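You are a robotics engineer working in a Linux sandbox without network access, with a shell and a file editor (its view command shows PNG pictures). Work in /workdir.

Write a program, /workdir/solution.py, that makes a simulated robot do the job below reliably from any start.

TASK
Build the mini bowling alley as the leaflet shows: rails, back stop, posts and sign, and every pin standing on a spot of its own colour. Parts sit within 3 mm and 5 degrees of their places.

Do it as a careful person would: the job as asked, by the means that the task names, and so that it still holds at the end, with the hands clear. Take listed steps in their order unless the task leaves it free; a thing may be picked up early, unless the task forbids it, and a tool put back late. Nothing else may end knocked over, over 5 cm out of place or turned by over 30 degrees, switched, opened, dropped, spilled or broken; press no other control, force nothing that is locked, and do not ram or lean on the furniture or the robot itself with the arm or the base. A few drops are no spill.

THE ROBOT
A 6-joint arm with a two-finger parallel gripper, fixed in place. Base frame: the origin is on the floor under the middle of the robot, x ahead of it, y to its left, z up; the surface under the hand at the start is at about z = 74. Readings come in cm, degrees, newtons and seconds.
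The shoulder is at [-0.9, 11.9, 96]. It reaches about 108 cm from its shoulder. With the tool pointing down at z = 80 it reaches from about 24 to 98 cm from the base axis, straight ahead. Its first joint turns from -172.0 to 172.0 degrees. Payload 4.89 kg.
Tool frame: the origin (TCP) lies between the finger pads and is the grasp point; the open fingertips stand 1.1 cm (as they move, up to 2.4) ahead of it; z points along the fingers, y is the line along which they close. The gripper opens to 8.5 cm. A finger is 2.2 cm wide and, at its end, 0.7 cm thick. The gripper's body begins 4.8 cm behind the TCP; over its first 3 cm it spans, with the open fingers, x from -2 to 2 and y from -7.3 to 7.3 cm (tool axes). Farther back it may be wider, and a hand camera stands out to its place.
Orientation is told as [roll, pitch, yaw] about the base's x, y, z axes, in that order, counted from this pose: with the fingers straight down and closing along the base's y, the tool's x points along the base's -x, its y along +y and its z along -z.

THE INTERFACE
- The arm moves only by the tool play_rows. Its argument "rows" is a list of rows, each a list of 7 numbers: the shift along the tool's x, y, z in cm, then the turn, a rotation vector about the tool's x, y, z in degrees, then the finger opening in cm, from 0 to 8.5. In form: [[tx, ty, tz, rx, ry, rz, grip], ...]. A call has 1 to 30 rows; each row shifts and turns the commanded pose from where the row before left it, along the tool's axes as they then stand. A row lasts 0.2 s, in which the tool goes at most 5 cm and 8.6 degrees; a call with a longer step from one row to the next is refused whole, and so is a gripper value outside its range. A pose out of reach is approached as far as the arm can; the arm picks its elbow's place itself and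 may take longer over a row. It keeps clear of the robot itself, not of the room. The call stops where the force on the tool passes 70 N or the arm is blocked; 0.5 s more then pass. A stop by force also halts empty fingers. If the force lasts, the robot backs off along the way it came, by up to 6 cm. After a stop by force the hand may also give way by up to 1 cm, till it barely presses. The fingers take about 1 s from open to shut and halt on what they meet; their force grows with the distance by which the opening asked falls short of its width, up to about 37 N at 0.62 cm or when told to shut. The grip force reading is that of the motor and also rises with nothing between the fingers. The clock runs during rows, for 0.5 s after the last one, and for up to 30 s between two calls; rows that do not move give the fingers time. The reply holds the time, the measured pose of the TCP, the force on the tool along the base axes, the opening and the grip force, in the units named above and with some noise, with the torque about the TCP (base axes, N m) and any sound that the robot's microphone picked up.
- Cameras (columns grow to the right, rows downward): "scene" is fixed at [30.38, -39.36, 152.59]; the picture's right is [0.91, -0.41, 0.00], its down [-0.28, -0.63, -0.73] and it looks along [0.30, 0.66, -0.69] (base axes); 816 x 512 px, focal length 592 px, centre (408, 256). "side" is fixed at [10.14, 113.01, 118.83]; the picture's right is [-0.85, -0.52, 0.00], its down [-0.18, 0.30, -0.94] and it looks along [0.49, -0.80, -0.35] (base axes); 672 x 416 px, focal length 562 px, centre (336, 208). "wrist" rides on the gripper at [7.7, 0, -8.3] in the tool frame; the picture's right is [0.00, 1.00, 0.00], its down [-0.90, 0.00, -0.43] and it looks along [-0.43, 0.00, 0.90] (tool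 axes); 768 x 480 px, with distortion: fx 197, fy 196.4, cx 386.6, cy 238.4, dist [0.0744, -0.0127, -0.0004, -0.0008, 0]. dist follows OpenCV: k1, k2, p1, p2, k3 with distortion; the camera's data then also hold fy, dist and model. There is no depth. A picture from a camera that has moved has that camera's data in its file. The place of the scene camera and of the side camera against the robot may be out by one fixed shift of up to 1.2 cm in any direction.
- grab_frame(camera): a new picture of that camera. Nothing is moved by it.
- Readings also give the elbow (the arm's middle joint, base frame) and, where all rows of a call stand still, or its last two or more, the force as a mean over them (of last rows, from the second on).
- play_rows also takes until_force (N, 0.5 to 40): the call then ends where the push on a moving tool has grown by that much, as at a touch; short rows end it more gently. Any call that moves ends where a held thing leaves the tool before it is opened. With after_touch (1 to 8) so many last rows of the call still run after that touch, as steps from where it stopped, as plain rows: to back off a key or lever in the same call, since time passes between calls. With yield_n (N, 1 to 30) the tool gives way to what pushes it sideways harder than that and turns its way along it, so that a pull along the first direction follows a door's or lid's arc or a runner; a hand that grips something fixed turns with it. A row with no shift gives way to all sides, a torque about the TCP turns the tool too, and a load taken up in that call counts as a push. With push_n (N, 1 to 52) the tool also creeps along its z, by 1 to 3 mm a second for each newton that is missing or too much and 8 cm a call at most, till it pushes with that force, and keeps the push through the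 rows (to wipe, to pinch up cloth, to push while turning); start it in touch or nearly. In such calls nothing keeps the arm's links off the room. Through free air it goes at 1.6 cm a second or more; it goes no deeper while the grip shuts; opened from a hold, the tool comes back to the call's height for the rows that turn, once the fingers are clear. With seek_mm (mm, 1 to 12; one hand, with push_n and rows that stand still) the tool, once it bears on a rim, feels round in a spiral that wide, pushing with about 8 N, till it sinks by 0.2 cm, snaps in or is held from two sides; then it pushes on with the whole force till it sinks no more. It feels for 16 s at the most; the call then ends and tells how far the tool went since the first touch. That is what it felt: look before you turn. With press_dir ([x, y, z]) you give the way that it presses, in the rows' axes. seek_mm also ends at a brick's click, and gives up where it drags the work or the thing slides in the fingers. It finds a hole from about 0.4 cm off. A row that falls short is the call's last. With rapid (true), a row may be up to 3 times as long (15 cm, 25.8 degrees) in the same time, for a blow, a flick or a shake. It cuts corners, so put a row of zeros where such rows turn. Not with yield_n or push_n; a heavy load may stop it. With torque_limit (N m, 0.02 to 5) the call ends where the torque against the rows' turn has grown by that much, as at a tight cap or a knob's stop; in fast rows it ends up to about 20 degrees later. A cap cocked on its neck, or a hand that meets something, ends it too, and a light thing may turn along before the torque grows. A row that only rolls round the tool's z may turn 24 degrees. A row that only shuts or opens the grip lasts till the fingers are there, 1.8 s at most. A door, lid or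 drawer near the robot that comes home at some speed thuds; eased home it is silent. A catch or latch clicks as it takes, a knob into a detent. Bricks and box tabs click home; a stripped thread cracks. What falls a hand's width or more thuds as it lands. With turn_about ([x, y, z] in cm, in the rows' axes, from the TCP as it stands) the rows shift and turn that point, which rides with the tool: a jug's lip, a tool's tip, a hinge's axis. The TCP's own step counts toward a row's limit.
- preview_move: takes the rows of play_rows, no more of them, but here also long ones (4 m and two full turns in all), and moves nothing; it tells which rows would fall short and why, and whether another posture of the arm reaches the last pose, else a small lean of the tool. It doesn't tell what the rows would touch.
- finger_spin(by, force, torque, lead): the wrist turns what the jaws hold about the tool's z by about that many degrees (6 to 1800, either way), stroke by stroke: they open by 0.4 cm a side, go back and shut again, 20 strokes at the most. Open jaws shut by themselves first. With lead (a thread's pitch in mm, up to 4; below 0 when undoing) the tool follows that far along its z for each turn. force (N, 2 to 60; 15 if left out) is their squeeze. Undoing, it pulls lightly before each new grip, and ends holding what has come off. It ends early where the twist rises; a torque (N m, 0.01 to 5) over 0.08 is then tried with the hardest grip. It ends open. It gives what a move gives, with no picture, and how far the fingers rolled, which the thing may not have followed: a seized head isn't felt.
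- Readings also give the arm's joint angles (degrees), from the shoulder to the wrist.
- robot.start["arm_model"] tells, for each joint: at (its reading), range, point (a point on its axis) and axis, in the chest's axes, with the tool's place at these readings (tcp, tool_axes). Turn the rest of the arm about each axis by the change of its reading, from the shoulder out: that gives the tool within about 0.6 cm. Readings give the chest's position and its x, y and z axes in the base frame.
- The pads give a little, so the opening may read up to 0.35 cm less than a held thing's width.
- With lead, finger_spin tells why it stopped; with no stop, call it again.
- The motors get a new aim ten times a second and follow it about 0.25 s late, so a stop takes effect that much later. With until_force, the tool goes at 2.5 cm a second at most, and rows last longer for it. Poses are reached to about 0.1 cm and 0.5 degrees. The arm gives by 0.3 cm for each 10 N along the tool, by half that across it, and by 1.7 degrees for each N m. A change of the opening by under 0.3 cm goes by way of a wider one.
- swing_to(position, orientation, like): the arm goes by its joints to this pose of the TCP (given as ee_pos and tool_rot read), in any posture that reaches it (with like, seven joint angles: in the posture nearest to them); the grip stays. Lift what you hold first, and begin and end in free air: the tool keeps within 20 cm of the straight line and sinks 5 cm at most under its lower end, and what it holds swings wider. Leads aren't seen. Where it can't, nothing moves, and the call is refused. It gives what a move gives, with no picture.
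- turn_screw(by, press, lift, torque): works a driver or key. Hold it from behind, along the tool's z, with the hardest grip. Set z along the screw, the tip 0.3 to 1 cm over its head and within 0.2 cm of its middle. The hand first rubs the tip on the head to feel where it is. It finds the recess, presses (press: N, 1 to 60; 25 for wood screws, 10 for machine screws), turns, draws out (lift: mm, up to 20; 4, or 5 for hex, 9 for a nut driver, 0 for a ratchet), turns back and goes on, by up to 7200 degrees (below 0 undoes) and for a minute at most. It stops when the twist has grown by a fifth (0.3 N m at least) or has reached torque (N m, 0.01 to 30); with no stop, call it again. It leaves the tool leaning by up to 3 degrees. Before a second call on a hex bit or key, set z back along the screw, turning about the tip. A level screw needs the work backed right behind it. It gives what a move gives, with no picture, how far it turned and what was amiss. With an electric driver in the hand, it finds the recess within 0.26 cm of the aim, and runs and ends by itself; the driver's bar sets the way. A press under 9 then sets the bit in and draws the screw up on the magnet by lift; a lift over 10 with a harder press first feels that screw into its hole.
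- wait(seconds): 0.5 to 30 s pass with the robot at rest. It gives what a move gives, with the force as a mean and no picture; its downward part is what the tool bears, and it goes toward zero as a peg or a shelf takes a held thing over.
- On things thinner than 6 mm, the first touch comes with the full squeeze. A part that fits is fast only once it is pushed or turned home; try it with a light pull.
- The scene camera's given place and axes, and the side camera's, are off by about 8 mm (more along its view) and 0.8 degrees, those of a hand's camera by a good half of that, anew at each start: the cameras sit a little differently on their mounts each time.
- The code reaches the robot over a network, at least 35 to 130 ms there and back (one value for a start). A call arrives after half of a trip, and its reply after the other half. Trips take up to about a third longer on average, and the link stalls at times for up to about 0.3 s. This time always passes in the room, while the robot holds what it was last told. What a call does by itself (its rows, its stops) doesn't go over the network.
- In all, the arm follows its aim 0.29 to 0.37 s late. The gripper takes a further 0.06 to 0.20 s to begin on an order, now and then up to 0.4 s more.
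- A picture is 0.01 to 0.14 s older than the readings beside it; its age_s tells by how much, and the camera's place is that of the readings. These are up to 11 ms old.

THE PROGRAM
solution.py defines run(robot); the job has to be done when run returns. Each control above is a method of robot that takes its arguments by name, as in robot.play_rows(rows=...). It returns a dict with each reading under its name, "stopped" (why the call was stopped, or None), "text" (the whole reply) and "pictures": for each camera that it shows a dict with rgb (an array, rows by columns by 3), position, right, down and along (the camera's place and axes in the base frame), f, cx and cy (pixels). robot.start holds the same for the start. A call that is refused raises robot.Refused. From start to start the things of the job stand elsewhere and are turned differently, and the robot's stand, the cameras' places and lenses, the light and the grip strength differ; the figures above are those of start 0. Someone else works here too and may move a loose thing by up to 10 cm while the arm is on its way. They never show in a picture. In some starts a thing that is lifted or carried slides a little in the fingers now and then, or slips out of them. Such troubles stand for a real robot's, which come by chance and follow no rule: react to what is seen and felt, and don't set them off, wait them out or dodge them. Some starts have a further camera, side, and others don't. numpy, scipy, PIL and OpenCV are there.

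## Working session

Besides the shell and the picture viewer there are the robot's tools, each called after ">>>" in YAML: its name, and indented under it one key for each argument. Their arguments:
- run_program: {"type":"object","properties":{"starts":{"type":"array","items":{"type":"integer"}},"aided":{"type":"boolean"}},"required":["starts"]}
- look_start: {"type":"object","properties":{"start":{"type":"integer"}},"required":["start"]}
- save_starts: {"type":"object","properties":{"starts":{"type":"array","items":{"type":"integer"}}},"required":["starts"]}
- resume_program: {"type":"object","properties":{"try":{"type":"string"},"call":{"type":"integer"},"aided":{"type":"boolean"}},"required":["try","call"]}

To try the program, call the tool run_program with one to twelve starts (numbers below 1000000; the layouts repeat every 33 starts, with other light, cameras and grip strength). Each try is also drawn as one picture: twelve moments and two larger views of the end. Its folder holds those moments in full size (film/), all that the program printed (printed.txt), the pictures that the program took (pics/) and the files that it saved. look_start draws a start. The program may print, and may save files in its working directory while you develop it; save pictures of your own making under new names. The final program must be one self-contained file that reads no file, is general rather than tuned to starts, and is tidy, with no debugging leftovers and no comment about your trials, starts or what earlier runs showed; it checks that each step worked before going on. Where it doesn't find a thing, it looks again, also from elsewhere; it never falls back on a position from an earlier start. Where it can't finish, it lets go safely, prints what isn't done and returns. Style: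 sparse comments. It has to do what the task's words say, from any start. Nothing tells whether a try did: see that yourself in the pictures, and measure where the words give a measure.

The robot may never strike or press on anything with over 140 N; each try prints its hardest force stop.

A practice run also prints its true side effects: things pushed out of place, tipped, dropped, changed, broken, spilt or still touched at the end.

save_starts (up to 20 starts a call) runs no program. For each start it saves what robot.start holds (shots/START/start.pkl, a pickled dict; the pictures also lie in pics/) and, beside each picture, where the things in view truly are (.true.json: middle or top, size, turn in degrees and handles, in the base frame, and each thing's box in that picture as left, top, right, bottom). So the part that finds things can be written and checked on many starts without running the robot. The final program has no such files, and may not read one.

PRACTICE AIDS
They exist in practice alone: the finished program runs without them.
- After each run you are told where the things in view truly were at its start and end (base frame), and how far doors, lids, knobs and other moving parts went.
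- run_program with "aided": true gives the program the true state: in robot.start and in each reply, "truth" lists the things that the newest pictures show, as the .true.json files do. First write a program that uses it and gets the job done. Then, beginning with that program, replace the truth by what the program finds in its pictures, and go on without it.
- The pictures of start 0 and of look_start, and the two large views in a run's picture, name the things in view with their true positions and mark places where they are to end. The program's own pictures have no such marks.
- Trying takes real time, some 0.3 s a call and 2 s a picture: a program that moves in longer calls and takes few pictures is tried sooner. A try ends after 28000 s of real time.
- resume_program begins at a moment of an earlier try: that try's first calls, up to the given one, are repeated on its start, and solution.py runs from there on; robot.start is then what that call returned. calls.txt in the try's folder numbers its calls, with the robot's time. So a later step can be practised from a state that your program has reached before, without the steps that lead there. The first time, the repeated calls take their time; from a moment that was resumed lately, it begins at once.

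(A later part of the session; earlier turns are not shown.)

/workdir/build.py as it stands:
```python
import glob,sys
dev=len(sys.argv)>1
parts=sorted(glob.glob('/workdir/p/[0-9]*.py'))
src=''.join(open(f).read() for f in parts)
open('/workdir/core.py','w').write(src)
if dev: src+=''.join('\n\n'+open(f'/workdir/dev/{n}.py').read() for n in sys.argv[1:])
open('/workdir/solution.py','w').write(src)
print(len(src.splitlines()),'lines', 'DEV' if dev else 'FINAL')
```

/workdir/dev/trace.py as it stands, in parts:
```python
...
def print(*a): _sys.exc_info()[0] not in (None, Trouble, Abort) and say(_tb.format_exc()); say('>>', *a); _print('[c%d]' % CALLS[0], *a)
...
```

>>> run_program:
  starts: [336,337,338]
  aided: true

```text
start 336: the program ran to its end; ended at 839 s after 553 calls; force stops 0; side effects: none; picture: runs/055_start336/film.png
truly, at the start (base frame, cm): side rail middle [71.8, 21.0, 78.2], turned -90.0 degrees; side rail middle [76.0, 21.0, 78.2], turned -90.0 degrees; back stop middle [65.0, -5.5, 79.3], turned 0.0 degrees; dowel post middle [60.0, -17.5, 81.6], turned -90.0 degrees; dowel post middle [66.0, -17.5, 81.6], turned -90.0 degrees; strike sign middle [60.7, -13.2, 77.6], turned -171.0 degrees; red bottle pin middle [46.7, 47.6, 79.1], turned 127.0 degrees; yellow bottle pin middle [54.6, 54.0, 79.1], turned 27.0 degrees; yellow bottle pin middle [62.4, 46.8, 79.1], turned -110.0 degrees; green bottle pin middle [48.7, 54.9, 79.1], turned 12.0 degrees; green bottle pin middle [64.3, 69.8, 78.2], turned -121.0 degrees; green bottle pin middle [79.9, 53.2, 78.2], turned -157.0 degrees; blue bottle pin middle [48.5, 65.9, 78.2], turned 151.0 degrees; blue bottle pin middle [63.4, 56.2, 79.1], turned -100.0 degrees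; blue bottle pin middle [69.0, 53.7, 79.1], turned 88.0 degrees; blue bottle pin middle [74.2, 61.4, 79.1], turned 2.0 degrees
truly, at the end (base frame, cm): side rail middle [47.6, 21.4, 78.4], turned -90.0 degrees; side rail middle [67.2, 21.5, 78.4], turned -90.0 degrees; back stop middle [57.5, 3.9, 80.4], turned 0.0 degrees; dowel post middle [64.5, 0.7, 83.0], turned -90.0 degrees; dowel post middle [50.5, 0.6, 83.0], turned 120.0 degrees; strike sign middle [57.5, 0.6, 88.5], turned -180.0 degrees; red bottle pin middle [57.3, 19.4, 80.5], turned 135.0 degrees; yellow bottle pin middle [59.6, 15.5, 80.5], turned 27.0 degrees; yellow bottle pin middle [55.1, 15.5, 80.5], turned -109.0 degrees; green bottle pin middle [53.0, 11.6, 80.5], turned 43.0 degrees; green bottle pin middle [57.4, 11.7, 80.5], turned -60.0 degrees; green bottle pin middle [62.0, 11.6, 80.5], turned -157.0 degrees; blue bottle pin middle [59.8, 7.9, 80.5], turned 61.0 degrees; blue bottle pin middle [50.7, 7.8, 80.5], turned 154.0 degrees; blue bottle pin middle [64.2, 7.8, 80.5], turned -1.0 degrees; blue bottle pin middle [55.3, 7.8, 80.5], turned 123.0 degrees
[c104] rail: a move was stopped: test drop
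[c193] back stop: a move was stopped: test drop
[c551] The bowling alley is built.
[c551] errors r0.12 r0.11 b0.08 p0.08 p0.08 s0.09 b0.11 b0.14 b0.18 b0.08 g0.11 g0.09 g0.14 y0.10 y0.12 r0.12

start 337: the program ran to its end; ended at 966 s after 598 calls; force stops 0; side effects: none; picture: runs/055_start337/film.png
truly, at the start (base frame, cm): side rail middle [71.8, 26.0, 78.2], turned -90.0 degrees; side rail middle [76.0, 26.0, 78.2], turned -90.0 degrees; back stop middle [65.0, -0.5, 79.3], turned 0.0 degrees; dowel post middle [60.0, -12.5, 81.6], turned -90.0 degrees; dowel post middle [66.0, -12.5, 81.6], turned -90.0 degrees; strike sign middle [57.9, -6.0, 77.6], turned 25.0 degrees; red bottle pin middle [53.2, 59.9, 79.1], turned -47.0 degrees; yellow bottle pin middle [74.4, 64.0, 79.1], turned -74.0 degrees; yellow bottle pin middle [55.8, 65.5, 79.1], turned -90.0 degrees; green bottle pin middle [47.5, 66.7, 79.1], turned 175.0 degrees; green bottle pin middle [89.2, 57.7, 78.2], turned -118.0 degrees; green bottle pin middle [73.6, 48.3, 79.1], turned 2.0 degrees; blue bottle pin middle [53.8, 50.9, 79.1], turned 169.0 degrees; blue bottle pin middle [40.7, 58.2, 75.5], turned 88.0 degrees; blue bottle pin middle [73.3, 57.3, 79.1], turned -9.0 degrees; blue bottle pin middle [47.4, 73.1, 78.2], turned -137.0 degrees
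truly, at the end (base frame, cm): side rail middle [47.5, 26.7, 78.4], turned -90.0 degrees; side rail middle [67.1, 26.8, 78.4], turned -90.0 degrees; back stop middle [57.3, 9.1, 80.4], turned 1.0 degrees; dowel post middle [64.4, 5.9, 83.0], turned -90.0 degrees; dowel post middle [50.4, 5.8, 83.0], turned -90.0 degrees; strike sign middle [57.5, 5.8, 88.5], turned 0.0 degrees; red bottle pin middle [57.3, 24.6, 80.5], turned -31.0 degrees; yellow bottle pin middle [59.5, 20.7, 80.5], turned -179.0 degrees; yellow bottle pin middle [55.0, 20.7, 80.5], turned -75.0 degrees; green bottle pin middle [52.8, 16.9, 80.5], turned -170.0 degrees; green bottle pin middle [61.8, 16.8, 80.5], turned 122.0 degrees; green bottle pin middle [57.3, 16.7, 80.5], turned 17.0 degrees; blue bottle pin middle [59.6, 12.9, 80.5], turned 156.0 degrees; blue bottle pin middle [64.1, 12.9, 80.5], turned 176.0 degrees; blue bottle pin middle [50.7, 12.7, 80.5], turned -8.0 degrees; blue bottle pin middle [55.2, 12.9, 80.5], turned -121.0 degrees
[c96] rail: a move was stopped: test drop
[c190] back stop: a move was stopped: test drop
[c332] sign: the hand met something on its way in
[c596] The bowling alley is built.
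[c596] errors r0.20 r0.20 b0.11 p0.04 p0.05 s0.09 b0.22 b0.08 b0.07 b0.09 g0.11 g0.16 g0.09 y0.10 y0.11 r0.05

start 338: the program ran to its end; ended at 871 s after 542 calls; force stops 0; side effects: none; picture: runs/055_start338/film.png
truly, at the start (base frame, cm): side rail middle [71.8, 26.0, 78.2], turned -90.0 degrees; side rail middle [76.0, 26.0, 78.2], turned -90.0 degrees; back stop middle [65.0, -0.5, 79.3], turned 0.0 degrees; dowel post middle [60.0, -12.5, 81.6], turned -90.0 degrees; dowel post middle [66.0, -12.5, 81.6], turned -90.0 degrees; strike sign middle [65.7, -4.2, 77.6], turned 173.0 degrees; red bottle pin middle [51.7, 59.1, 79.1], turned 64.0 degrees; yellow bottle pin middle [70.2, 73.3, 75.5], turned 177.0 degrees; yellow bottle pin middle [57.4, 58.2, 79.1], turned 176.0 degrees; green bottle pin middle [46.8, 75.5, 75.5], turned 2.0 degrees; green bottle pin middle [65.1, 61.4, 79.1], turned -70.0 degrees; green bottle pin middle [71.7, 54.4, 79.1], turned -13.0 degrees; blue bottle pin middle [47.7, 51.7, 79.1], turned -11.0 degrees; blue bottle pin middle [52.5, 67.6, 79.1], turned 88.0 degrees; blue bottle pin middle [80.8, 55.3, 78.3], turned 130.0 degrees; blue bottle pin middle [60.4, 51.2, 79.1], turned -76.0 degrees
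truly, at the end (base frame, cm): side rail middle [47.5, 26.7, 78.4], turned -90.0 degrees; side rail middle [67.2, 26.8, 78.4], turned -90.0 degrees; back stop middle [57.4, 9.1, 80.4], turned 0.0 degrees; dowel post middle [64.3, 6.0, 83.0], turned -90.0 degrees; dowel post middle [50.3, 6.0, 83.0], turned -90.0 degrees; strike sign middle [57.3, 5.9, 88.5], turned 0.0 degrees; red bottle pin middle [57.3, 24.7, 80.5], turned 64.0 degrees; yellow bottle pin middle [59.6, 20.7, 80.5], turned 22.0 degrees; yellow bottle pin middle [55.0, 20.7, 80.5], turned -177.0 degrees; green bottle pin middle [61.7, 16.9, 80.5], turned 175.0 degrees; green bottle pin middle [52.9, 16.8, 80.5], turned -40.0 degrees; green bottle pin middle [57.3, 16.8, 80.5], turned -28.0 degrees; blue bottle pin middle [50.7, 12.9, 80.5], turned 4.0 degrees; blue bottle pin middle [59.6, 12.9, 80.5], turned 88.0 degrees; blue bottle pin middle [55.0, 13.1, 80.5], turned 9.0 degrees; blue bottle pin middle [64.0, 13.0, 80.5], turned -91.0 degrees
[c96] rail: a move was stopped: test drop
[c188] back stop: a move was stopped: test drop
[c540] The bowling alley is built.
[c540] errors r0.07 r0.19 b0.16/2 p0.09 p0.10 s0.08 b0.24 b0.08 b0.18 b0.09 g0.21 g0.17 g0.11 y0.16 y0.17 r0.08
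```

```bash
cd /workdir && grep -n -B6 -A8 "met something" runs/055_start337/trace.txt | cut -c1-230; grep -n -A22 "DROP back" runs/055_start337/trace.txt | cut -c1-200
```

```text
54-[409 c317 p127] load post d [-0.07  0.02  0.  ] [ 0.12  0.27 -0.  ] at [  7.15 -20.08   7.97] e[-0.03 -0.09 -0.25] t0.2/0
55-[413 c319 p127] lower short -0.62 F [-1.11 -0.99  0.4 ] 
56-[415 c321 p127] lower short -0.25 F [-1.01 -1.19  9.5 ] 
57-[421 c328 p130] panel sign True [  0.49 -31.85  -1.53] yaw 24.7 e[ 0.06 -0.03 -0.05] t0.1/0 dyaw 0.0
58-[422 c328 p130] take sign [  0.49 -31.85  -1.53] tilt 0/0 s 0.0 open 2.0 e[ 0.06 -0.03 -0.05] t0.1/0 dyaw 0.0
59-[425 c330 p130] touch left [ 0.1  -0.05 -0.19] F [0.6 0.3 1.4] Ftool [-0.68  0.02 -1.4 ] tool z [ 0.    0.01 -1.  ] x [-0.91 -0.42 -0.01] at [  0.41 -31.95   3.16] stopped in row 9: the force on the tool changed by as much as w
60:[426 c332 p130] >> sign: the hand met something on its way in
61-[426 c332 p130] let_go
62-[466 c382 p154] stock bl bl bl blL gr gr gr ye ye re ra* ra* ba* po* po* si
63-[466 c382 p154] loose [('bl', [-16.8, 32.5, -0.8], 'e[-0.12  0.04 -0.  ] t90.2/90')] racks 10
64-[473 c386 p156] panel sign True [  0.43 -31.88  -1.38] yaw 24.6 e[ 0.01 -0.05  0.1 ] t0.1/0 dyaw -0.1
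65-[473 c386 p156] take sign [  0.43 -31.88  -1.38] tilt 0/0 s 0.0 open 2.0 e[ 0.01 -0.05  0.1 ] t0.1/0 dyaw -0.1
66-[482 c393 p158] load sign d [-0.    0.    0.01] [ 0. -0.  0.] at [  0.03 -19.87  17.1 ] e[-0.06 -0.05  0.08] t0.1/0 dyaw 0.4
67-[487 c396 p158] lower short 0.04 F [-0.2 -0.1  0.3] stopped in r
68-[487 c397 p159] load sign d [-0.  0. -0.] [ 0. -0. -0.] at [  0.08 -20.     9.49] e[0.   0.02 0.07] t0.1/0 dyaw 0.4
33:[266 c189 p78] DROP back stop [  0.03 -16.81  17.03]
34-[267 c190 p78] >> back stop: a move was stopped: test drop
35-[267 c190 p78] let_go
36-[318 c240 p102] stock bl bl bl blL gr gr gr ye ye re ra* ra* baL si po po
37-[318 c240 p102] loose [('bl', [-16.8, 32.5, -0.8], 'e[-0.12  0.04 -0.  ] t90.2/90'), ('ba', [3.3, -17.0, 4.6], 'e[-0.01 -0.09  0.13] t89.3/89 dyaw -0.1')] racks 11
38-[326 c244 p104] panel rail True [-9.68  0.86 -0.89] yaw 90.0 e[ 0.13 -0.06  0.09] t0.1/0 dyaw 0.3
39-[333 c252 p108] panel back stop True [  2.95 -21.19   4.59] yaw -4.6 e[-0.02 -0.07  0.14] t89.7/89 dyaw -0.3
40-[334 c252 p108] take back stop [  3.47 -20.39   0.99] tilt 0/60 s -0.0 open 2.5 e[ 0.2   0.2  -1.42] t60.0/89 dyaw -0.3
41-[347 c261 p109] lower short 1.40 F [-0.8 -0.1  1. ] stopped in r
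42-[352 c265 p111] load back stop d [-0.  0.  0.] [ 0.  0. -0.] at [  0.01 -16.87   8.82] e[ 0.1  -0.04  0.05] t0.2/0 dyaw 0.1
43-[360 c269 p111] lower short -0.03 F [-2.6  -0.19 11.8 ] 
44-[361 c270 p112] load back stop d [0.03 0.   0.02] [-0.   -0.22 -0.  ] at [ -0.01 -16.69  -0.01] e[0.06 0.02 0.02] t0.6/0 dyaw -0.4
45-[368 c277 p114] panel back stop True [ -0.03 -16.78  -0.05] yaw 0.4 e[ 0.07 -0.06 -0.02] t0.0/0 dyaw -0.3
46-[372 c283 p117] post e[ 0.02 -0.02 -0.1 ] t0.2/0
47-[377 c289 p120] post e[-0.01  0.01 -0.17] t0.1/0
48-[379 c291 p121] take post [  8.5  -38.41  -1.58] tilt 0/0 s -0.0 open 2.8 e[ 0.02 -0.02 -0.1 ] t0.2/0
49-[387 c298 p123] load post d [-0.05 -0.   -0.  ] [ 0.06  0.15 -0.  ] at [ -6.96 -20.23   7.97] e[-0.03 -0.1  -0.15] t0.4/0
50-[389 c300 p123] lower short 0.32 F [-0.3 -0.1  0.5] stopped in r
51-[393 c303 p123] lower short -0.43 F [-0.1 -0.2 -0.3] 
52-[396 c305 p123] lower short -0.19 F [-0.01 -1.5   0.2 ] stopped in r
53-[401 c310 p125] take post [  2.49 -38.32  -1.65] tilt 0/0 s -0.0 open 2.8 e[-0.01  0.01 -0.17] t0.1/0
54-[409 c317 p127] load post d [-0.07  0.02  0.  ] [ 0.12  0.27 -0.  ] at [  7.15 -20.08   7.97] e[-0.03 -0.09 -0.25] t0.2/0
55-[413 c319 p127] lower short -0.62 F [-1.11 -0.99  0.4 ] 
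```

```bash
cd /workdir && python build.py log trace; rm -f runs/05[0-4]*/log.pkl
```

```text
2329 lines DEV
```

>>> run_program:
  starts: [339,340,342]
  aided: true

```text
start 339: the program ran to its end; ended at 737 s after 487 calls; force stops 0; side effects: none; picture: runs/056_start339/film.png
truly, at the start (base frame, cm): side rail middle [71.8, 16.0, 78.2], turned -90.0 degrees; side rail middle [76.0, 16.0, 78.2], turned -90.0 degrees; back stop middle [65.0, -10.5, 79.3], turned 0.0 degrees; dowel post middle [60.0, -22.5, 81.6], turned -90.0 degrees; dowel post middle [66.0, -22.5, 81.6], turned -90.0 degrees; strike sign middle [54.4, -30.5, 77.3], turned 40.0 degrees; red bottle pin middle [59.0, 50.5, 79.1], turned -1.0 degrees; yellow bottle pin middle [48.8, 63.8, 75.5], turned -143.0 degrees; yellow bottle pin middle [48.2, 45.0, 79.1], turned -112.0 degrees; green bottle pin middle [53.0, 50.9, 79.1], turned 163.0 degrees; green bottle pin middle [82.7, 52.5, 78.2], turned 100.0 degrees; green bottle pin middle [66.0, 62.6, 78.2], turned -48.0 degrees; blue bottle pin middle [60.8, 42.5, 79.1], turned -81.0 degrees; blue bottle pin middle [51.4, 70.1, 75.5], turned -16.0 degrees; blue bottle pin middle [72.3, 45.4, 79.1], turned -79.0 degrees; blue bottle pin middle [75.8, 53.7, 79.1], turned 111.0 degrees
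truly, at the end (base frame, cm): side rail middle [47.6, 16.8, 78.4], turned -90.0 degrees; side rail middle [67.2, 16.8, 78.4], turned -90.0 degrees; back stop middle [57.4, -0.7, 80.4], turned 0.0 degrees; dowel post middle [64.4, -4.0, 83.0], turned -90.0 degrees; dowel post middle [50.4, -4.0, 83.0], turned -90.0 degrees; strike sign middle [57.4, -4.0, 88.5], turned 0.0 degrees; red bottle pin middle [57.5, 14.8, 80.5], turned 29.0 degrees; yellow bottle pin middle [59.7, 10.9, 80.5], turned -71.0 degrees; yellow bottle pin middle [55.2, 10.8, 80.5], turned -156.0 degrees; green bottle pin middle [57.5, 6.8, 80.5], turned -122.0 degrees; green bottle pin middle [62.0, 6.9, 80.5], turned 99.0 degrees; green bottle pin middle [52.9, 7.0, 80.5], turned -33.0 degrees; blue bottle pin middle [59.7, 3.0, 80.5], turned -97.0 degrees; blue bottle pin middle [64.1, 3.1, 80.5], turned 69.0 degrees; blue bottle pin middle [55.1, 3.0, 80.5], turned -86.0 degrees; blue bottle pin middle [50.7, 3.0, 80.5], turned 126.0 degrees
[c485] The bowling alley is built.
[c485] errors r0.10 r0.09 b0.08 p0.04 p0.03 s0.04 b0.11 b0.12 b0.11 b0.06 g0.03 g0.22 g0.14 y0.11 y0.06 r0.11

start 340: the program ran to its end; ended at 857 s after 559 calls; force stops 0; side effects: none; picture: runs/056_start340/film.png
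truly, at the start (base frame, cm): side rail middle [71.8, -24.0, 78.2], turned -90.0 degrees; side rail middle [76.0, -24.0, 78.2], turned -90.0 degrees; back stop middle [65.0, -50.5, 79.3], turned 0.0 degrees; dowel post middle [60.0, -62.5, 81.6], turned -90.0 degrees; dowel post middle [66.0, -62.5, 81.6], turned -90.0 degrees; strike sign middle [64.3, -56.9, 77.6], turned 14.0 degrees; red bottle pin middle [51.5, 7.7, 79.1], turned -170.0 degrees; yellow bottle pin middle [59.0, 24.3, 78.2], turned 46.0 degrees; yellow bottle pin middle [40.6, 14.9, 75.5], turned 88.0 degrees; green bottle pin middle [57.9, 16.2, 79.1], turned 25.0 degrees; green bottle pin middle [66.7, 24.5, 78.2], turned 46.0 degrees; green bottle pin middle [82.0, 25.5, 75.5], turned -178.0 degrees; blue bottle pin middle [61.9, 3.2, 79.1], turned 100.0 degrees; blue bottle pin middle [39.7, 24.7, 78.2], turned 59.0 degrees; blue bottle pin middle [71.5, 15.9, 79.1], turned 134.0 degrees; blue bottle pin middle [91.2, 8.0, 78.2], turned 174.0 degrees
truly, at the end (base frame, cm): side rail middle [47.6, -23.2, 78.4], turned -90.0 degrees; side rail middle [67.2, -23.2, 78.4], turned -90.0 degrees; back stop middle [57.4, -40.7, 80.4], turned 0.0 degrees; dowel post middle [50.4, -44.0, 83.0], turned 149.0 degrees; dowel post middle [64.4, -44.0, 83.0], turned -90.0 degrees; strike sign middle [57.5, -44.0, 88.5], turned 0.0 degrees; red bottle pin middle [57.5, -25.2, 80.5], turned -165.0 degrees; yellow bottle pin middle [55.1, -29.0, 80.5], turned 30.0 degrees; yellow bottle pin middle [59.7, -29.2, 80.5], turned 85.0 degrees; green bottle pin middle [52.8, -33.2, 80.5], turned 55.0 degrees; green bottle pin middle [57.4, -32.9, 80.5], turned 2.0 degrees; green bottle pin middle [62.0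, -33.0, 80.5], turned 102.0 degrees; blue bottle pin middle [55.2, -36.9, 80.5], turned 101.0 degrees; blue bottle pin middle [50.5, -37.0, 80.5], turned 29.0 degrees; blue bottle pin middle [64.2, -36.8, 80.5], turned -46.0 degrees; blue bottle pin middle [59.6, -37.0, 80.5], turned 115.0 degrees
[c458] pin: a move was stopped: stopped in row 8: the held thing left the tool; the commanded pose is now the measured one
[c557] The bowling alley is built.
[c557] errors r0.10 r0.09 b0.08 p0.03 p0.03 s0.12 b0.17 b0.07 b0.11 b0.12 g0.21 g0.11 g0.12 y0.12 y0.11 r0.12

start 342: the program ran to its end; ended at 861 s after 570 calls; force stops 0; side effects: none; picture: runs/056_start342/film.png
truly, at the start (base frame, cm): side rail middle [71.8, 21.0, 78.2], turned -90.0 degrees; side rail middle [76.0, 21.0, 78.2], turned -90.0 degrees; back stop middle [65.0, -5.5, 79.3], turned 0.0 degrees; dowel post middle [60.0, -17.5, 81.6], turned -90.0 degrees; dowel post middle [66.0, -17.5, 81.6], turned -90.0 degrees; strike sign middle [61.3, -27.2, 77.3], turned 112.0 degrees; red bottle pin middle [60.6, 48.4, 79.1], turned 28.0 degrees; yellow bottle pin middle [68.3, 68.6, 78.2], turned 33.0 degrees; yellow bottle pin middle [47.7, 54.1, 79.1], turned 15.0 degrees; green bottle pin middle [60.9, 69.0, 78.2], turned 57.0 degrees; green bottle pin middle [82.8, 49.0, 78.2], turned -42.0 degrees; green bottle pin middle [54.7, 51.8, 79.1], turned 61.0 degrees; blue bottle pin middle [57.2, 59.9, 79.1], turned -148.0 degrees; blue bottle pin middle [50.6, 62.1, 79.1], turned -35.0 degrees; blue bottle pin middle [70.8, 60.0, 79.1], turned -63.0 degrees; blue bottle pin middle [47.5, 48.2, 79.1], turned 99.0 degrees
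truly, at the end (base frame, cm): side rail middle [49.1, 21.9, 78.4], turned -90.0 degrees; side rail middle [68.7, 21.8, 78.4], turned -90.0 degrees; back stop middle [58.9, 4.2, 80.4], turned 0.0 degrees; dowel post middle [51.9, 1.0, 83.0], turned 149.0 degrees; dowel post middle [65.9, 1.1, 83.0], turned -90.0 degrees; strike sign middle [58.9, 1.0, 88.5], turned 0.0 degrees; red bottle pin middle [58.8, 19.8, 80.5], turned 28.0 degrees; yellow bottle pin middle [61.0, 15.9, 80.5], turned 33.0 degrees; yellow bottle pin middle [56.6, 15.9, 80.5], turned 15.0 degrees; green bottle pin middle [58.8, 12.0, 80.5], turned 73.0 degrees; green bottle pin middle [63.4, 12.0, 80.5], turned -27.0 degrees; green bottle pin middle [54.3, 11.9, 80.5], turned 91.0 degrees; blue bottle pin middle [56.5, 8.1, 80.5], turned -165.0 degrees; blue bottle pin middle [61.1, 8.1, 80.5], turned -36.0 degrees; blue bottle pin middle [52.1, 8.3, 80.5], turned -18.0 degrees; blue bottle pin middle [65.6, 8.2, 80.5], turned 24.0 degrees
[c74] rail: a move was stopped: stopped in row 8: the held thing left the tool; the commanded pose is now the measured one
[c138] rail: it was not between the fingers
[c568] The bowling alley is built.
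[c568] errors r0.13 r0.05 b0.09 p0.05 p0.08 s0.05 b0.14 b0.13 b0.06 b0.05 g0.17 g0.09 g0.06 y0.06 y0.13 r0.09
```

```bash
cd /workdir && sed -n 3,42p runs/056_start342/trace.txt | cut -c1-200
```

```text
[85 c68 p33] panel rail True [18.7   0.02 -1.09] yaw 90.1 e[0.09 0.02 0.07] t0.1/0 dyaw 0.1
[85 c68 p33] take rail [18.7   0.02 -1.09] tilt 0/0 s -5.0 open 2.0 e[0.09 0.02 0.07] t0.1/0 dyaw 0.1
[91 c74 p34] >> rail: a move was stopped: stopped in row 8: the held thing left the tool; the commanded pose is now the measured one
[91 c74 p34] let_go
[154 c124 p58] stock bl bl bl bl gr gr gr ye ye re ra raL ba si po po
[169 c132 p62] panel rail True [18.76  0.06 -0.25] yaw 90.2 e[0.03 0.07 0.05] t44.0/43 dyaw 0.2
[169 c132 p62] take rail [15.59  0.05 -1.92] tilt 0/2 s -7.8 open 3.1 e[-1.12  0.06 -0.77] t2.0/43 dyaw 0.2
[180 c138 p62] >> rail: it was not between the fingers
[180 c138 p62] let_go
[215 c188 p86] lane moved [1.49 0.03 0.  ] -0.03
[239 c188 p86] stock bl bl bl bl gr gr gr ye ye re ra raL ba si po po
[251 c194 p89] panel rail True [14.55 -0.08 -1.21] yaw 90.0 e[ 0.13  0.04 -0.06] t0.1/0 dyaw -0.0
[251 c194 p89] take rail [14.55 -0.08 -1.21] tilt 0/0 s -5.0 open 2.0 e[ 0.13  0.04 -0.06] t0.1/0 dyaw -0.0
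[260 c201 p91] load rail d [ 0. -0. -0.] [-0.  0.  0.] at [-10.04   0.86   3.62] e[-0.06 -0.01 -0.13] t0.1/0 dyaw 0.1
[263 c204 p91] lower short -0.11 F [0.3 0.2 0.8] stopped in r
[264 c205 p92] load rail d [ 0.    0.   -0.01] [-0. -0.  0.] at [-9.83  0.86 -1.  ] e[-0.05 -0.01 -0.05] t0.1/0 dyaw 0.1
[270 c212 p94] panel rail True [-9.73  0.85 -1.01] yaw 90.1 e[ 0.05 -0.02 -0.05] t0.1/0 dyaw 0.0
[278 c220 p98] panel rail True [19.96  0.37  0.22] yaw 97.1 e[0.01 0.12 0.15] t91.3/90 dyaw 0.1
[279 c220 p98] take rail [18.43  0.15 -3.81] tilt 0/39 s -5.0 open 2.7 e[-0.41  0.05 -1.45] t39.3/90 dyaw 0.1
[294 c229 p99] lower short 1.95 F [-0.8 -0.9  0.8] stopped in r
[298 c233 p101] load rail d [ 0. -0.  0.] [-0.  0. -0.] at [9.95 0.66 3.35] e[0.03 0.19 0.01] t0.1/2 dyaw -0.2
[301 c236 p101] lower short 0.87 F [0.3 0.4 0.6] stopped in r
[302 c237 p102] load rail d [ 0. -0. -0.] [-0.  0. -0.] at [ 9.82  0.69 -0.03] e[0.1  0.22 0.03] t0.1/2 dyaw -0.2
[307 c238 p102] seek [ 0.17  0.25 -0.89] stopped in row 5: it sank and bears again, or is held from two sides; the commanded pose is now the measured one
[309 c239 p103] load rail d [0.   0.   0.04] [-0. -0. -0.] at [ 9.92  0.97 -0.86] e[0.01 0.19 0.09] t0.4/2 dyaw 0.3
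[315 c246 p105] panel rail True [ 9.93  0.74 -0.96] yaw 90.0 e[ 0.11 -0.04 -0.01] t0.1/0 dyaw -0.0
[319 c250 p107] panel back stop True [  7.71 -26.58  -1.12] yaw 0.1 e[ 0.06 -0.05 -0.02] t0.3/0 dyaw 0.1
[319 c250 p107] take back stop [  7.71 -26.58  -1.12] tilt 0/0 s 0.0 open 2.0 e[ 0.06 -0.05 -0.02] t0.3/0 dyaw 0.1
[326 c257 p109] load back stop d [-0.  0. -0.] [-0. -0. -0.] at [  0.08 -16.58   8.88] e[ 0.06 -0.04 -0.02] t0.2/1 dyaw -0.2
[332 c261 p109] lower short -0.04 F [1.3 0.3 8.3] 
[333 c262 p110] load back stop d [0.02 0.   0.01] [-0.   -0.15  0.  ] at [  0.1  -16.79  -0.03] e[ 0.05  0.04 -0.02] t0.3/0 dyaw -0.2
[339 c269 p112] panel back stop True [  0.03 -16.89   0.01] yaw 0.0 e[ 0.   -0.06  0.01] t0.1/0 dyaw 0.0
[343 c275 p115] post e[-0.05  0.07 -0.1 ] t0.1/0
[347 c281 p118] post e[-0.02  0.07 -0.12] t0.1/0
[349 c283 p119] take post [  2.59 -38.47  -1.55] tilt 0/0 s 0.0 open 2.8 e[-0.05  0.07 -0.1 ] t0.1/0
[356 c290 p121] load post d [-0.17 -0.03  0.  ] [-0.05  0.74  0.  ] at [ -6.87 -20.14   8.03] e[ 0.01 -0.02 -0.11] t0.7/0
[359 c292 p121] lower short -0.52 F [ 0.4 -0.7  0.3] 
[361 c294 p121] lower short -0.17 F [-0.7  0.2  7.4] 
[365 c299 p123] take post [  8.63 -38.47  -1.57] tilt 0/0 s 0.0 open 2.8 e[-0.02  0.07 -0.12] t0.1/0
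[371 c306 p125] load post d [-0.06  0.    0.  ] [0.09 0.48 0.  ] at [  7.19 -20.14   8.06] e[ 0.04 -0.04 -0.09] t0.6/0
```

>>> run_program:
  starts: [344,345,346]
  aided: true

```text
start 344: the program ran to its end; ended at 676 s after 448 calls; force stops 0; side effects: none; picture: runs/057_start344/film.png
truly, at the start (base frame, cm): side rail middle [81.8, -14.0, 78.2], turned -90.0 degrees; side rail middle [86.0, -14.0, 78.2], turned -90.0 degrees; back stop middle [75.0, -40.5, 79.3], turned 0.0 degrees; dowel post middle [70.0, -52.5, 81.6], turned -90.0 degrees; dowel post middle [76.0, -52.5, 81.6], turned -90.0 degrees; strike sign middle [66.6, -64.4, 76.7], turned 151.0 degrees; red bottle pin middle [59.0, 19.5, 79.1], turned 75.0 degrees; yellow bottle pin middle [84.2, 28.5, 79.1], turned -69.0 degrees; yellow bottle pin middle [59.4, 24.7, 79.1], turned 180.0 degrees; green bottle pin middle [67.4, 34.7, 78.2], turned -41.0 degrees; green bottle pin middle [85.5, 17.0, 79.1], turned 66.0 degrees; green bottle pin middle [86.7, 11.6, 79.1], turned -10.0 degrees; blue bottle pin middle [66.5, 18.5, 79.1], turned -10.0 degrees; blue bottle pin middle [57.5, 12.9, 79.1], turned -22.0 degrees; blue bottle pin middle [73.9, 24.4, 79.1], turned -149.0 degrees; blue bottle pin middle [65.6, 11.3, 79.1], turned 46.0 degrees
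truly, at the end (base frame, cm): side rail middle [57.6, -13.1, 78.4], turned -90.0 degrees; side rail middle [77.2, -13.2, 78.4], turned -90.0 degrees; back stop middle [67.5, -30.7, 80.4], turned 0.0 degrees; dowel post middle [74.4, -34.0, 83.0], turned -90.0 degrees; dowel post middle [60.4, -34.0, 83.0], turned 119.0 degrees; strike sign middle [67.4, -34.1, 88.5], turned 180.0 degrees; red bottle pin middle [67.4, -15.3, 80.5], turned 74.0 degrees; yellow bottle pin middle [65.1, -19.1, 80.5], turned -114.0 degrees; yellow bottle pin middle [69.7, -19.2, 80.5], turned 165.0 degrees; green bottle pin middle [67.4, -23.0, 80.5], turned 4.0 degrees; green bottle pin middle [62.8, -23.1, 80.5], turned 81.0 degrees; green bottle pin middle [72.0, -23.0, 80.5], turned 50.0 degrees; blue bottle pin middle [69.5, -27.1, 80.5], turned -10.0 degrees; blue bottle pin middle [74.0, -27.0, 80.5], turned -37.0 degrees; blue bottle pin middle [65.1, -27.0, 80.5], turned -179.0 degrees; blue bottle pin middle [60.6, -27.0, 80.5], turned 46.0 degrees
[c446] The bowling alley is built.
[c446] errors r0.20 r0.08 b0.13 p0.03 p0.01 s0.08 b0.10 b0.11 b0.25 b0.18 g0.13 g0.02 g0.12 y0.03 y0.12 r0.10

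start 345: the program ran to its end; ended at 713 s after 414 calls; force stops 0; side effects: none; picture: runs/057_start345/film.png
truly, at the start (base frame, cm): side rail middle [71.8, 16.0, 78.2], turned -90.0 degrees; side rail middle [76.0, 16.0, 78.2], turned -90.0 degrees; back stop middle [65.0, -10.5, 79.3], turned 0.0 degrees; dowel post middle [60.0, -22.5, 81.6], turned -90.0 degrees; dowel post middle [66.0, -22.5, 81.6], turned -90.0 degrees; strike sign middle [54.2, -26.3, 77.6], turned -106.0 degrees; red bottle pin middle [55.2, 48.4, 79.1], turned 162.0 degrees; yellow bottle pin middle [73.2, 53.3, 79.1], turned -54.0 degrees; yellow bottle pin middle [47.2, 44.5, 79.1], turned -32.0 degrees; green bottle pin middle [63.5, 53.3, 79.1], turned -150.0 degrees; green bottle pin middle [37.5, 59.5, 78.2], turned -39.0 degrees; green bottle pin middle [82.2, 56.8, 78.2], turned 171.0 degrees; blue bottle pin middle [52.2, 42.7, 79.1], turned 93.0 degrees; blue bottle pin middle [49.2, 53.3, 79.1], turned -137.0 degrees; blue bottle pin middle [83.6, 44.9, 75.5], turned 63.0 degrees; blue bottle pin middle [59.2, 67.8, 78.2], turned 165.0 degrees
truly, at the end (base frame, cm): side rail middle [47.4, 16.5, 78.4], turned -90.0 degrees; side rail middle [67.0, 16.6, 78.4], turned -90.0 degrees; back stop middle [57.3, -1.0, 80.4], turned 0.0 degrees; dowel post middle [64.4, -4.2, 83.0], turned -90.0 degrees; dowel post middle [50.4, -4.3, 83.0], turned 120.0 degrees; strike sign middle [57.3, -4.3, 88.5], turned -179.0 degrees; red bottle pin middle [57.3, 14.5, 80.5], turned -167.0 degrees; yellow bottle pin middle [54.9, 10.6, 80.5], turned -39.0 degrees; yellow bottle pin middle [59.5, 10.7, 80.5], turned -46.0 degrees; green bottle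 pin middle [52.7, 6.7, 80.5], turned -180.0 degrees; green bottle pin middle [57.3, 6.7, 80.5], turned -99.0 degrees; green bottle pin middle [61.7, 6.7, 80.5], turned 21.0 degrees; blue bottle pin middle [59.5, 2.7, 80.5], turned 93.0 degrees; blue bottle pin middle [50.5, 2.8, 80.5], turned -137.0 degrees; blue bottle pin middle [64.0, 2.8, 80.5], turned -44.0 degrees; blue bottle pin middle [55.0, 2.7, 80.5], turned 166.0 degrees
[c412] The bowling alley is built.
[c412] errors r0.11 r0.09 b0.04 p0.07 p0.08 s0.05 b0.05 b0.14 b0.17 b0.10 g0.07 g0.06 g0.10 y0.10 y0.06 r0.10

start 346: the program ran to its end; ended at 655 s after 398 calls; force stops 0; side effects: none; picture: runs/057_start346/film.png
truly, at the start (base frame, cm): side rail middle [71.8, 16.0, 78.2], turned -90.0 degrees; side rail middle [76.0, 16.0, 78.2], turned -90.0 degrees; back stop middle [65.0, -10.5, 79.3], turned 0.0 degrees; dowel post middle [60.0, -22.5, 81.6], turned -90.0 degrees; dowel post middle [66.0, -22.5, 81.6], turned -90.0 degrees; strike sign middle [57.6, -15.9, 77.6], turned 5.0 degrees; red bottle pin middle [48.4, 56.2, 79.1], turned -21.0 degrees; yellow bottle pin middle [55.8, 49.2, 79.1], turned 99.0 degrees; yellow bottle pin middle [57.5, 67.2, 78.2], turned -44.0 degrees; green bottle pin middle [47.6, 50.9, 79.1], turned -110.0 degrees; green bottle pin middle [76.7, 58.7, 79.1], turned 55.0 degrees; green bottle pin middle [69.3, 45.2, 79.1], turned 50.0 degrees; blue bottle pin middle [48.0, 43.8, 79.1], turned -10.0 degrees; blue bottle pin middle [60.0, 43.8, 79.1], turned 78.0 degrees; blue bottle pin middle [92.0, 50.1, 78.2], turned -56.0 degrees; blue bottle pin middle [64.3, 64.1, 78.2], turned 126.0 degrees
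truly, at the end (base frame, cm): side rail middle [47.2, 17.0, 78.4], turned -90.0 degrees; side rail middle [66.8, 17.0, 78.4], turned -90.0 degrees; back stop middle [56.9, -0.6, 80.4], turned 0.0 degrees; dowel post middle [64.0, -3.8, 83.0], turned -90.0 degrees; dowel post middle [50.0, -3.8, 83.0], turned -90.0 degrees; strike sign middle [57.0, -3.9, 88.5], turned 0.0 degrees; red bottle pin middle [56.9, 14.9, 80.5], turned -21.0 degrees; yellow bottle pin middle [54.5, 11.0, 80.5], turned 159.0 degrees; yellow bottle pin middle [59.2, 11.1, 80.5], turned -44.0 degrees; green bottle pin middle [56.9, 7.2, 80.5], turned -156.0 degrees; green bottle pin middle [61.4, 7.2, 80.5], turned 160.0 degrees; green bottle pin middle [52.6, 7.1, 80.5], turned 125.0 degrees; blue bottle pin middle [54.7, 3.3, 80.5], turned -11.0 degrees; blue bottle pin middle [59.3, 3.3, 80.5], turned 79.0 degrees; blue bottle pin middle [63.7, 3.2, 80.5], turned -87.0 degrees; blue bottle pin middle [50.2, 3.3, 80.5], turned 21.0 degrees
[c396] The bowling alley is built.
[c396] errors r0.09 r0.10 b0.07 p0.08 p0.08 s0.13 b0.05 b0.04 b0.12 b0.12 g0.21 g0.05 g0.05 y0.23 y0.04 r0.12
```

```bash
cd /workdir && cat dev/log.py; sed -n 70,120p dev/trace.py | cut -c1-260; cat runs/0[3-5]*/printed.txt | grep errors | python -c "
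import sys,re,numpy as np
E=np.array([[float(re.findall(r'[\d.]+',w)[0]) if '?' not in w else np.nan for w in l.split('errors')[1].split()] for l in sys.stdin])
E=E[np.nanmax(E,1)<0.6]
print(E.shape); np.set_printoptions(precision=2,linewidth=200)
print(np.nanmean(E,0)); print(np.nanmax(E,0))
print(np.histogram(E[:,6:],np.arange(0,0.36,0.025))[0]); print(np.histogram(E[:,:2],np.arange(0,0.36,0.025))[0])
"; grep -n "pins\|placed" runs/057_start344/trace.txt | cut -c1-220 | tail -22
```

```text
import pickle as _pickle, time as _time
np.set_printoptions(suppress=True, precision=2, linewidth=220)
LOG = []
_picture = Arm.picture
def _logged_picture(self):
    grab = self.robot.grab_frame
    box = {}
    class Proxy:
        def grab_frame(s, camera):
            box['rep'] = grab(camera=camera); return box['rep']
    robot, self.robot = self.robot, Proxy()
    try: view = _picture(self)
    finally: self.robot = robot
    pic = dict(box['rep']['pictures']['wrist']); pic['rgb'] = cv2.imencode('.png', pic['rgb'])[1]
    LOG.append(dict(pic=pic, tool=(self.pose.p, self.pose.R), opening=self.opening, mount=(self.mount.p, self.mount.R), truth=box['rep'].get('truth'), tag=TAG[0]))
    view.index = len(LOG) - 1
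    return view
TAG = ['']
Arm.picture = _logged_picture
def dump(**extra): _pickle.dump(dict(views=LOG, **extra), open('log.pkl', 'wb'))
def _lg(j):
    say('let_go'); LIMIT[1] -= 1
    if LIMIT[1] < 0: raise Abort('troubles')
_wrap(Job, 'let_go', None, _lg)
_mv = Arm.move
def _move(a, *goals, **k):
    r = _mv(a, *goals, **k)
    if not r and TAG[0] == 'take': say('touch', 'left', goals[-1].local(a.pose.p), 'F', a.force @ JOB[0].lane.R, 'Ftool', a.force @ a.pose.R, 'tool z', a.pose.z @ JOB[0].lane.R, 'x', a.pose.x @ JOB[0].lane.R, 'at', _loc(JOB[0], a.pose.p), a.stopped[:70])
    return r
Arm.move = _move

_init = Job.__init__
def _ji(self, robot): _init(self, robot); JOB.append(self)
Job.__init__ = _ji
_run = run
def run(robot):
    try: _run(_Count(robot))
    except Abort as a: print('ABORT', a)
    except Exception: print(_tb.format_exc())
    finally:
        j = JOB[0]
        if j.lane: verdict(j, robot); dump(lane=_P(j.lane), mount=_P(j.arm.mount))
        say('end')
(44, 16)
[0.13 0.12 0.09 0.06 0.06 0.07 0.12 0.1  0.12 0.11 0.1  0.11 0.1  0.12 0.11 0.1 ]
[0.22 0.24 0.16 0.13 0.15 0.14 0.24 0.21 0.25 0.22 0.21 0.22 0.24 0.24 0.19 0.24]
[ 10  22  91  50 132  58  28  23  19   6   1   0   0   0]
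[ 1  5 10 16 17 10  9  5 14  1  0  0  0  0]
58:[332 c297 p98] pins b*(0.01,-0.06) b*(-0.11,-0.13) b*(-0.07,-0.06) b*(-0.19,-0.01) g(-4.42,-9.16) g(0.06,48.65) g(19.40,25.63) y(16.85,42.52) y(-8.02,38.73) r(-8.33,33.54)
65:[368 c335 p110] pins b*(0.01,-0.05) b*(-0.11,-0.13) b*(-0.09,-0.02) b*(-0.18,-0.01) g*(-0.13,0.00) g(-0.25,-8.96) g(19.40,25.63) y(16.85,42.52) y(-8.02,38.73) r(-8.33,33.54)
90:[481 c444 p142] pins b*(0.02,-0.09) b*(-0.10,-0.13) b*(-0.08,-0.05) b*(-0.17,-0.02) g*(-0.11,-0.01) g*(0.02,0.06) g*(0.08,0.01) y*(0.03,0.04) y*(0.06,-0.03) r*(-0.00,-0.09)
```

>>> run_program:
  starts: [347,348,349]
  aided: true

```text
start 347: the program ran to its end; ended at 762 s after 497 calls; force stops 0; side effects: none; picture: runs/058_start347/film.png
truly, at the start (base frame, cm): side rail middle [71.8, 21.0, 78.2], turned -90.0 degrees; side rail middle [76.0, 21.0, 78.2], turned -90.0 degrees; back stop middle [65.0, -5.5, 79.3], turned 0.0 degrees; dowel post middle [60.0, -17.5, 81.6], turned -90.0 degrees; dowel post middle [66.0, -17.5, 81.6], turned -90.0 degrees; strike sign middle [62.0, -27.6, 76.7], turned -159.0 degrees; red bottle pin middle [62.0, 48.1, 79.1], turned -90.0 degrees; yellow bottle pin middle [47.6, 59.1, 79.1], turned 157.0 degrees; yellow bottle pin middle [56.7, 57.0, 79.1], turned -109.0 degrees; green bottle pin middle [59.8, 71.6, 78.2], turned 71.0 degrees; green bottle pin middle [93.2, 49.9, 78.2], turned 157.0 degrees; green bottle pin middle [67.6, 63.1, 79.1], turned -57.0 degrees; blue bottle pin middle [50.4, 50.1, 79.1], turned -80.0 degrees; blue bottle pin middle [51.3, 69.5, 75.5], turned 1.0 degrees; blue bottle pin middle [66.8, 68.9, 78.2], turned 119.0 degrees; blue bottle pin middle [62.6, 54.8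, 79.1], turned 29.0 degrees
truly, at the end (base frame, cm): side rail middle [47.3, 21.6, 78.4], turned -90.0 degrees; side rail middle [67.0, 21.7, 78.4], turned -90.0 degrees; back stop middle [57.1, 4.0, 80.4], turned 0.0 degrees; dowel post middle [50.2, 0.9, 83.0], turned -30.0 degrees; dowel post middle [64.2, 0.9, 83.0], turned -90.0 degrees; strike sign middle [57.2, 0.9, 88.5], turned -180.0 degrees; red bottle pin middle [57.1, 19.6, 80.5], turned -90.0 degrees; yellow bottle pin middle [59.4, 15.8, 80.5], turned 172.0 degrees; yellow bottle pin middle [54.8, 15.8, 80.5], turned -93.0 degrees; green bottle pin middle [57.0, 11.8, 80.5], turned 72.0 degrees; green bottle pin middle [61.6, 12.0, 80.5], turned 38.0 degrees; green bottle pin middle [52.7, 11.8, 80.5], turned -34.0 degrees; blue bottle pin middle [59.3, 8.0, 80.5], turned 175.0 degrees; blue bottle pin middle [63.8, 8.0, 80.5], turned 99.0 degrees; blue bottle pin middle [55.0, 8.0, 80.5], turned -136.0 degrees; blue bottle pin middle [50.5, 8.0, 80.5], turned -76.0 degrees
[c257] pin: a move was stopped: stopped in row 9: the held thing left the tool; the commanded pose is now the measured one
[c495] The bowling alley is built.
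[c495] errors r0.03 r0.08 b0.18 p0.02 p0.03 s0.02 b0.09 b0.09 b0.12 b0.12 g0.12 g0.20 g0.08 y0.10 y0.03 r0.13

start 348: the program ran to its end; ended at 706 s after 458 calls; force stops 0; side effects: none; picture: runs/058_start348/film.png
truly, at the start (base frame, cm): side rail middle [76.8, -19.0, 78.2], turned -90.0 degrees; side rail middle [81.0, -19.0, 78.2], turned -90.0 degrees; back stop middle [70.0, -45.5, 79.3], turned 0.0 degrees; dowel post middle [65.0, -57.5, 81.6], turned -90.0 degrees; dowel post middle [71.0, -57.5, 81.6], turned -90.0 degrees; strike sign middle [56.7, -61.5, 77.6], turned 7.0 degrees; red bottle pin middle [54.3, 8.8, 79.1], turned -135.0 degrees; yellow bottle pin middle [57.5, 15.4, 79.1], turned 115.0 degrees; yellow bottle pin middle [44.4, 23.1, 78.2], turned -169.0 degrees; green bottle pin middle [67.6, 7.5, 79.1], turned -179.0 degrees; green bottle pin middle [55.2, 22.6, 79.1], turned 52.0 degrees; green bottle pin middle [68.6, 15.3, 79.1], turned -98.0 degrees; blue bottle pin middle [60.8, 8.1, 79.1], turned -90.0 degrees; blue bottle pin middle [62.9, 15.0, 79.1], turned 110.0 degrees; blue bottle pin middle [54.3, 31.3, 78.2], turned 80.0 degrees; blue bottle pin middle [89.1, 24.3, 78.2], turned 127.0 degrees
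truly, at the end (base frame, cm): side rail middle [72.1, -18.2, 78.4], turned -90.0 degrees; side rail middle [52.5, -18.1, 78.4], turned -90.0 degrees; back stop middle [62.3, -35.8, 80.4], turned 0.0 degrees; dowel post middle [69.4, -39.0, 83.0], turned -90.0 degrees; dowel post middle [55.5, -39.0, 83.0], turned -90.0 degrees; strike sign middle [62.4, -39.0, 88.5], turned 0.0 degrees; red bottle pin middle [62.3, -20.2, 80.5], turned -134.0 degrees; yellow bottle pin middle [60.2, -24.2, 80.5], turned 145.0 degrees; yellow bottle pin middle [64.6, -24.2, 80.5], turned 75.0 degrees; green bottle pin middle [57.9, -28.1, 80.5], turned -135.0 degrees; green bottle pin middle [62.5, -28.0, 80.5], turned -8.0 degrees; green bottle pin middle [66.9, -28.1, 80.5], turned -69.0 degrees; blue bottle pin middle [55.7, -31.9, 80.5], turned 165.0 degrees; blue bottle pin middle [60.1, -31.9, 80.5], turned 110.0 degrees; blue bottle pin middle [64.8, -31.9, 80.5], turned 65.0 degrees; blue bottle pin middle [69.1, -31.8, 80.5], turned 52.0 degrees
[c332] pin: a move was stopped: stopped in row 1: the held thing left the tool; the commanded pose is now the measured one
[c456] The bowling alley is built.
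[c456] errors r0.19/2 r0.12/2 b0.13 p0.09 p0.03 s0.02 b0.05 b0.07 b0.14 b0.09 g0.13 g0.10 g0.13 y0.13 y0.14 r0.11

start 349: the program ran to its end; ended at 804 s after 530 calls; force stops 0; side effects: none; picture: runs/058_start349/film.png
truly, at the start (base frame, cm): side rail middle [71.8, 16.0, 78.2], turned -90.0 degrees; side rail middle [76.0, 16.0, 78.2], turned -90.0 degrees; back stop middle [65.0, -10.5, 79.3], turned 0.0 degrees; dowel post middle [60.0, -22.5, 81.6], turned -90.0 degrees; dowel post middle [66.0, -22.5, 81.6], turned -90.0 degrees; strike sign middle [53.3, -25.3, 77.6], turned 106.0 degrees; red bottle pin middle [62.0, 43.1, 79.1], turned -90.0 degrees; yellow bottle pin middle [72.1, 40.8, 79.1], turned -142.0 degrees; yellow bottle pin middle [48.2, 51.7, 79.1], turned -26.0 degrees; green bottle pin middle [64.1, 62.8, 78.2], turned 167.0 degrees; green bottle pin middle [63.1, 53.8, 79.1], turned -176.0 degrees; green bottle pin middle [86.8, 44.6, 78.2], turned 79.0 degrees; blue bottle pin middle [55.2, 46.7, 79.1], turned 81.0 degrees; blue bottle pin middle [49.6, 63.6, 75.5], turned -176.0 degrees; blue bottle pin middle [73.5, 68.0, 78.2], turned 15.0 degrees; blue bottle pin middle [50.2, 41.5, 79.1], turned 8.0 degrees
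truly, at the end (base frame, cm): side rail middle [47.6, 16.8, 78.4], turned -90.0 degrees; side rail middle [67.2, 16.8, 78.4], turned -90.0 degrees; back stop middle [57.3, -0.8, 80.4], turned 0.0 degrees; dowel post middle [64.4, -4.0, 83.0], turned -90.0 degrees; dowel post middle [50.4, -4.0, 83.0], turned 120.0 degrees; strike sign middle [57.4, -4.1, 88.5], turned 0.0 degrees; red bottle pin middle [57.4, 14.8, 80.5], turned -136.0 degrees; yellow bottle pin middle [59.7, 10.9, 80.5], turned -82.0 degrees; yellow bottle pin middle [55.1, 10.7, 80.5], turned -30.0 degrees; green bottle pin middle [52.8, 6.8, 80.5], turned -163.0 degrees; green bottle pin middle [57.3, 6.8, 80.5], turned -176.0 degrees; green bottle pin middle [61.9, 6.9, 80.5], turned 19.0 degrees; blue bottle pin middle [50.7, 3.2, 80.5], turned -42.0 degrees; blue bottle pin middle [64.2, 3.0, 80.5], turned -166.0 degrees; blue bottle pin middle [55.2, 3.2, 80.5], turned -135.0 degrees; blue bottle pin middle [59.5, 3.1, 80.5], turned 8.0 degrees
[c263] pin: a move was stopped: stopped in row 21: the held thing left the tool; the commanded pose is now the measured one
[c528] The bowling alley is built.
[c528] errors r0.11 r0.11 b0.09 p0.05 p0.04 s0.08 b0.13 b0.13 b0.14 b0.12 g0.20 g0.20 g0.09 y0.19 y0.08 r0.04
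```

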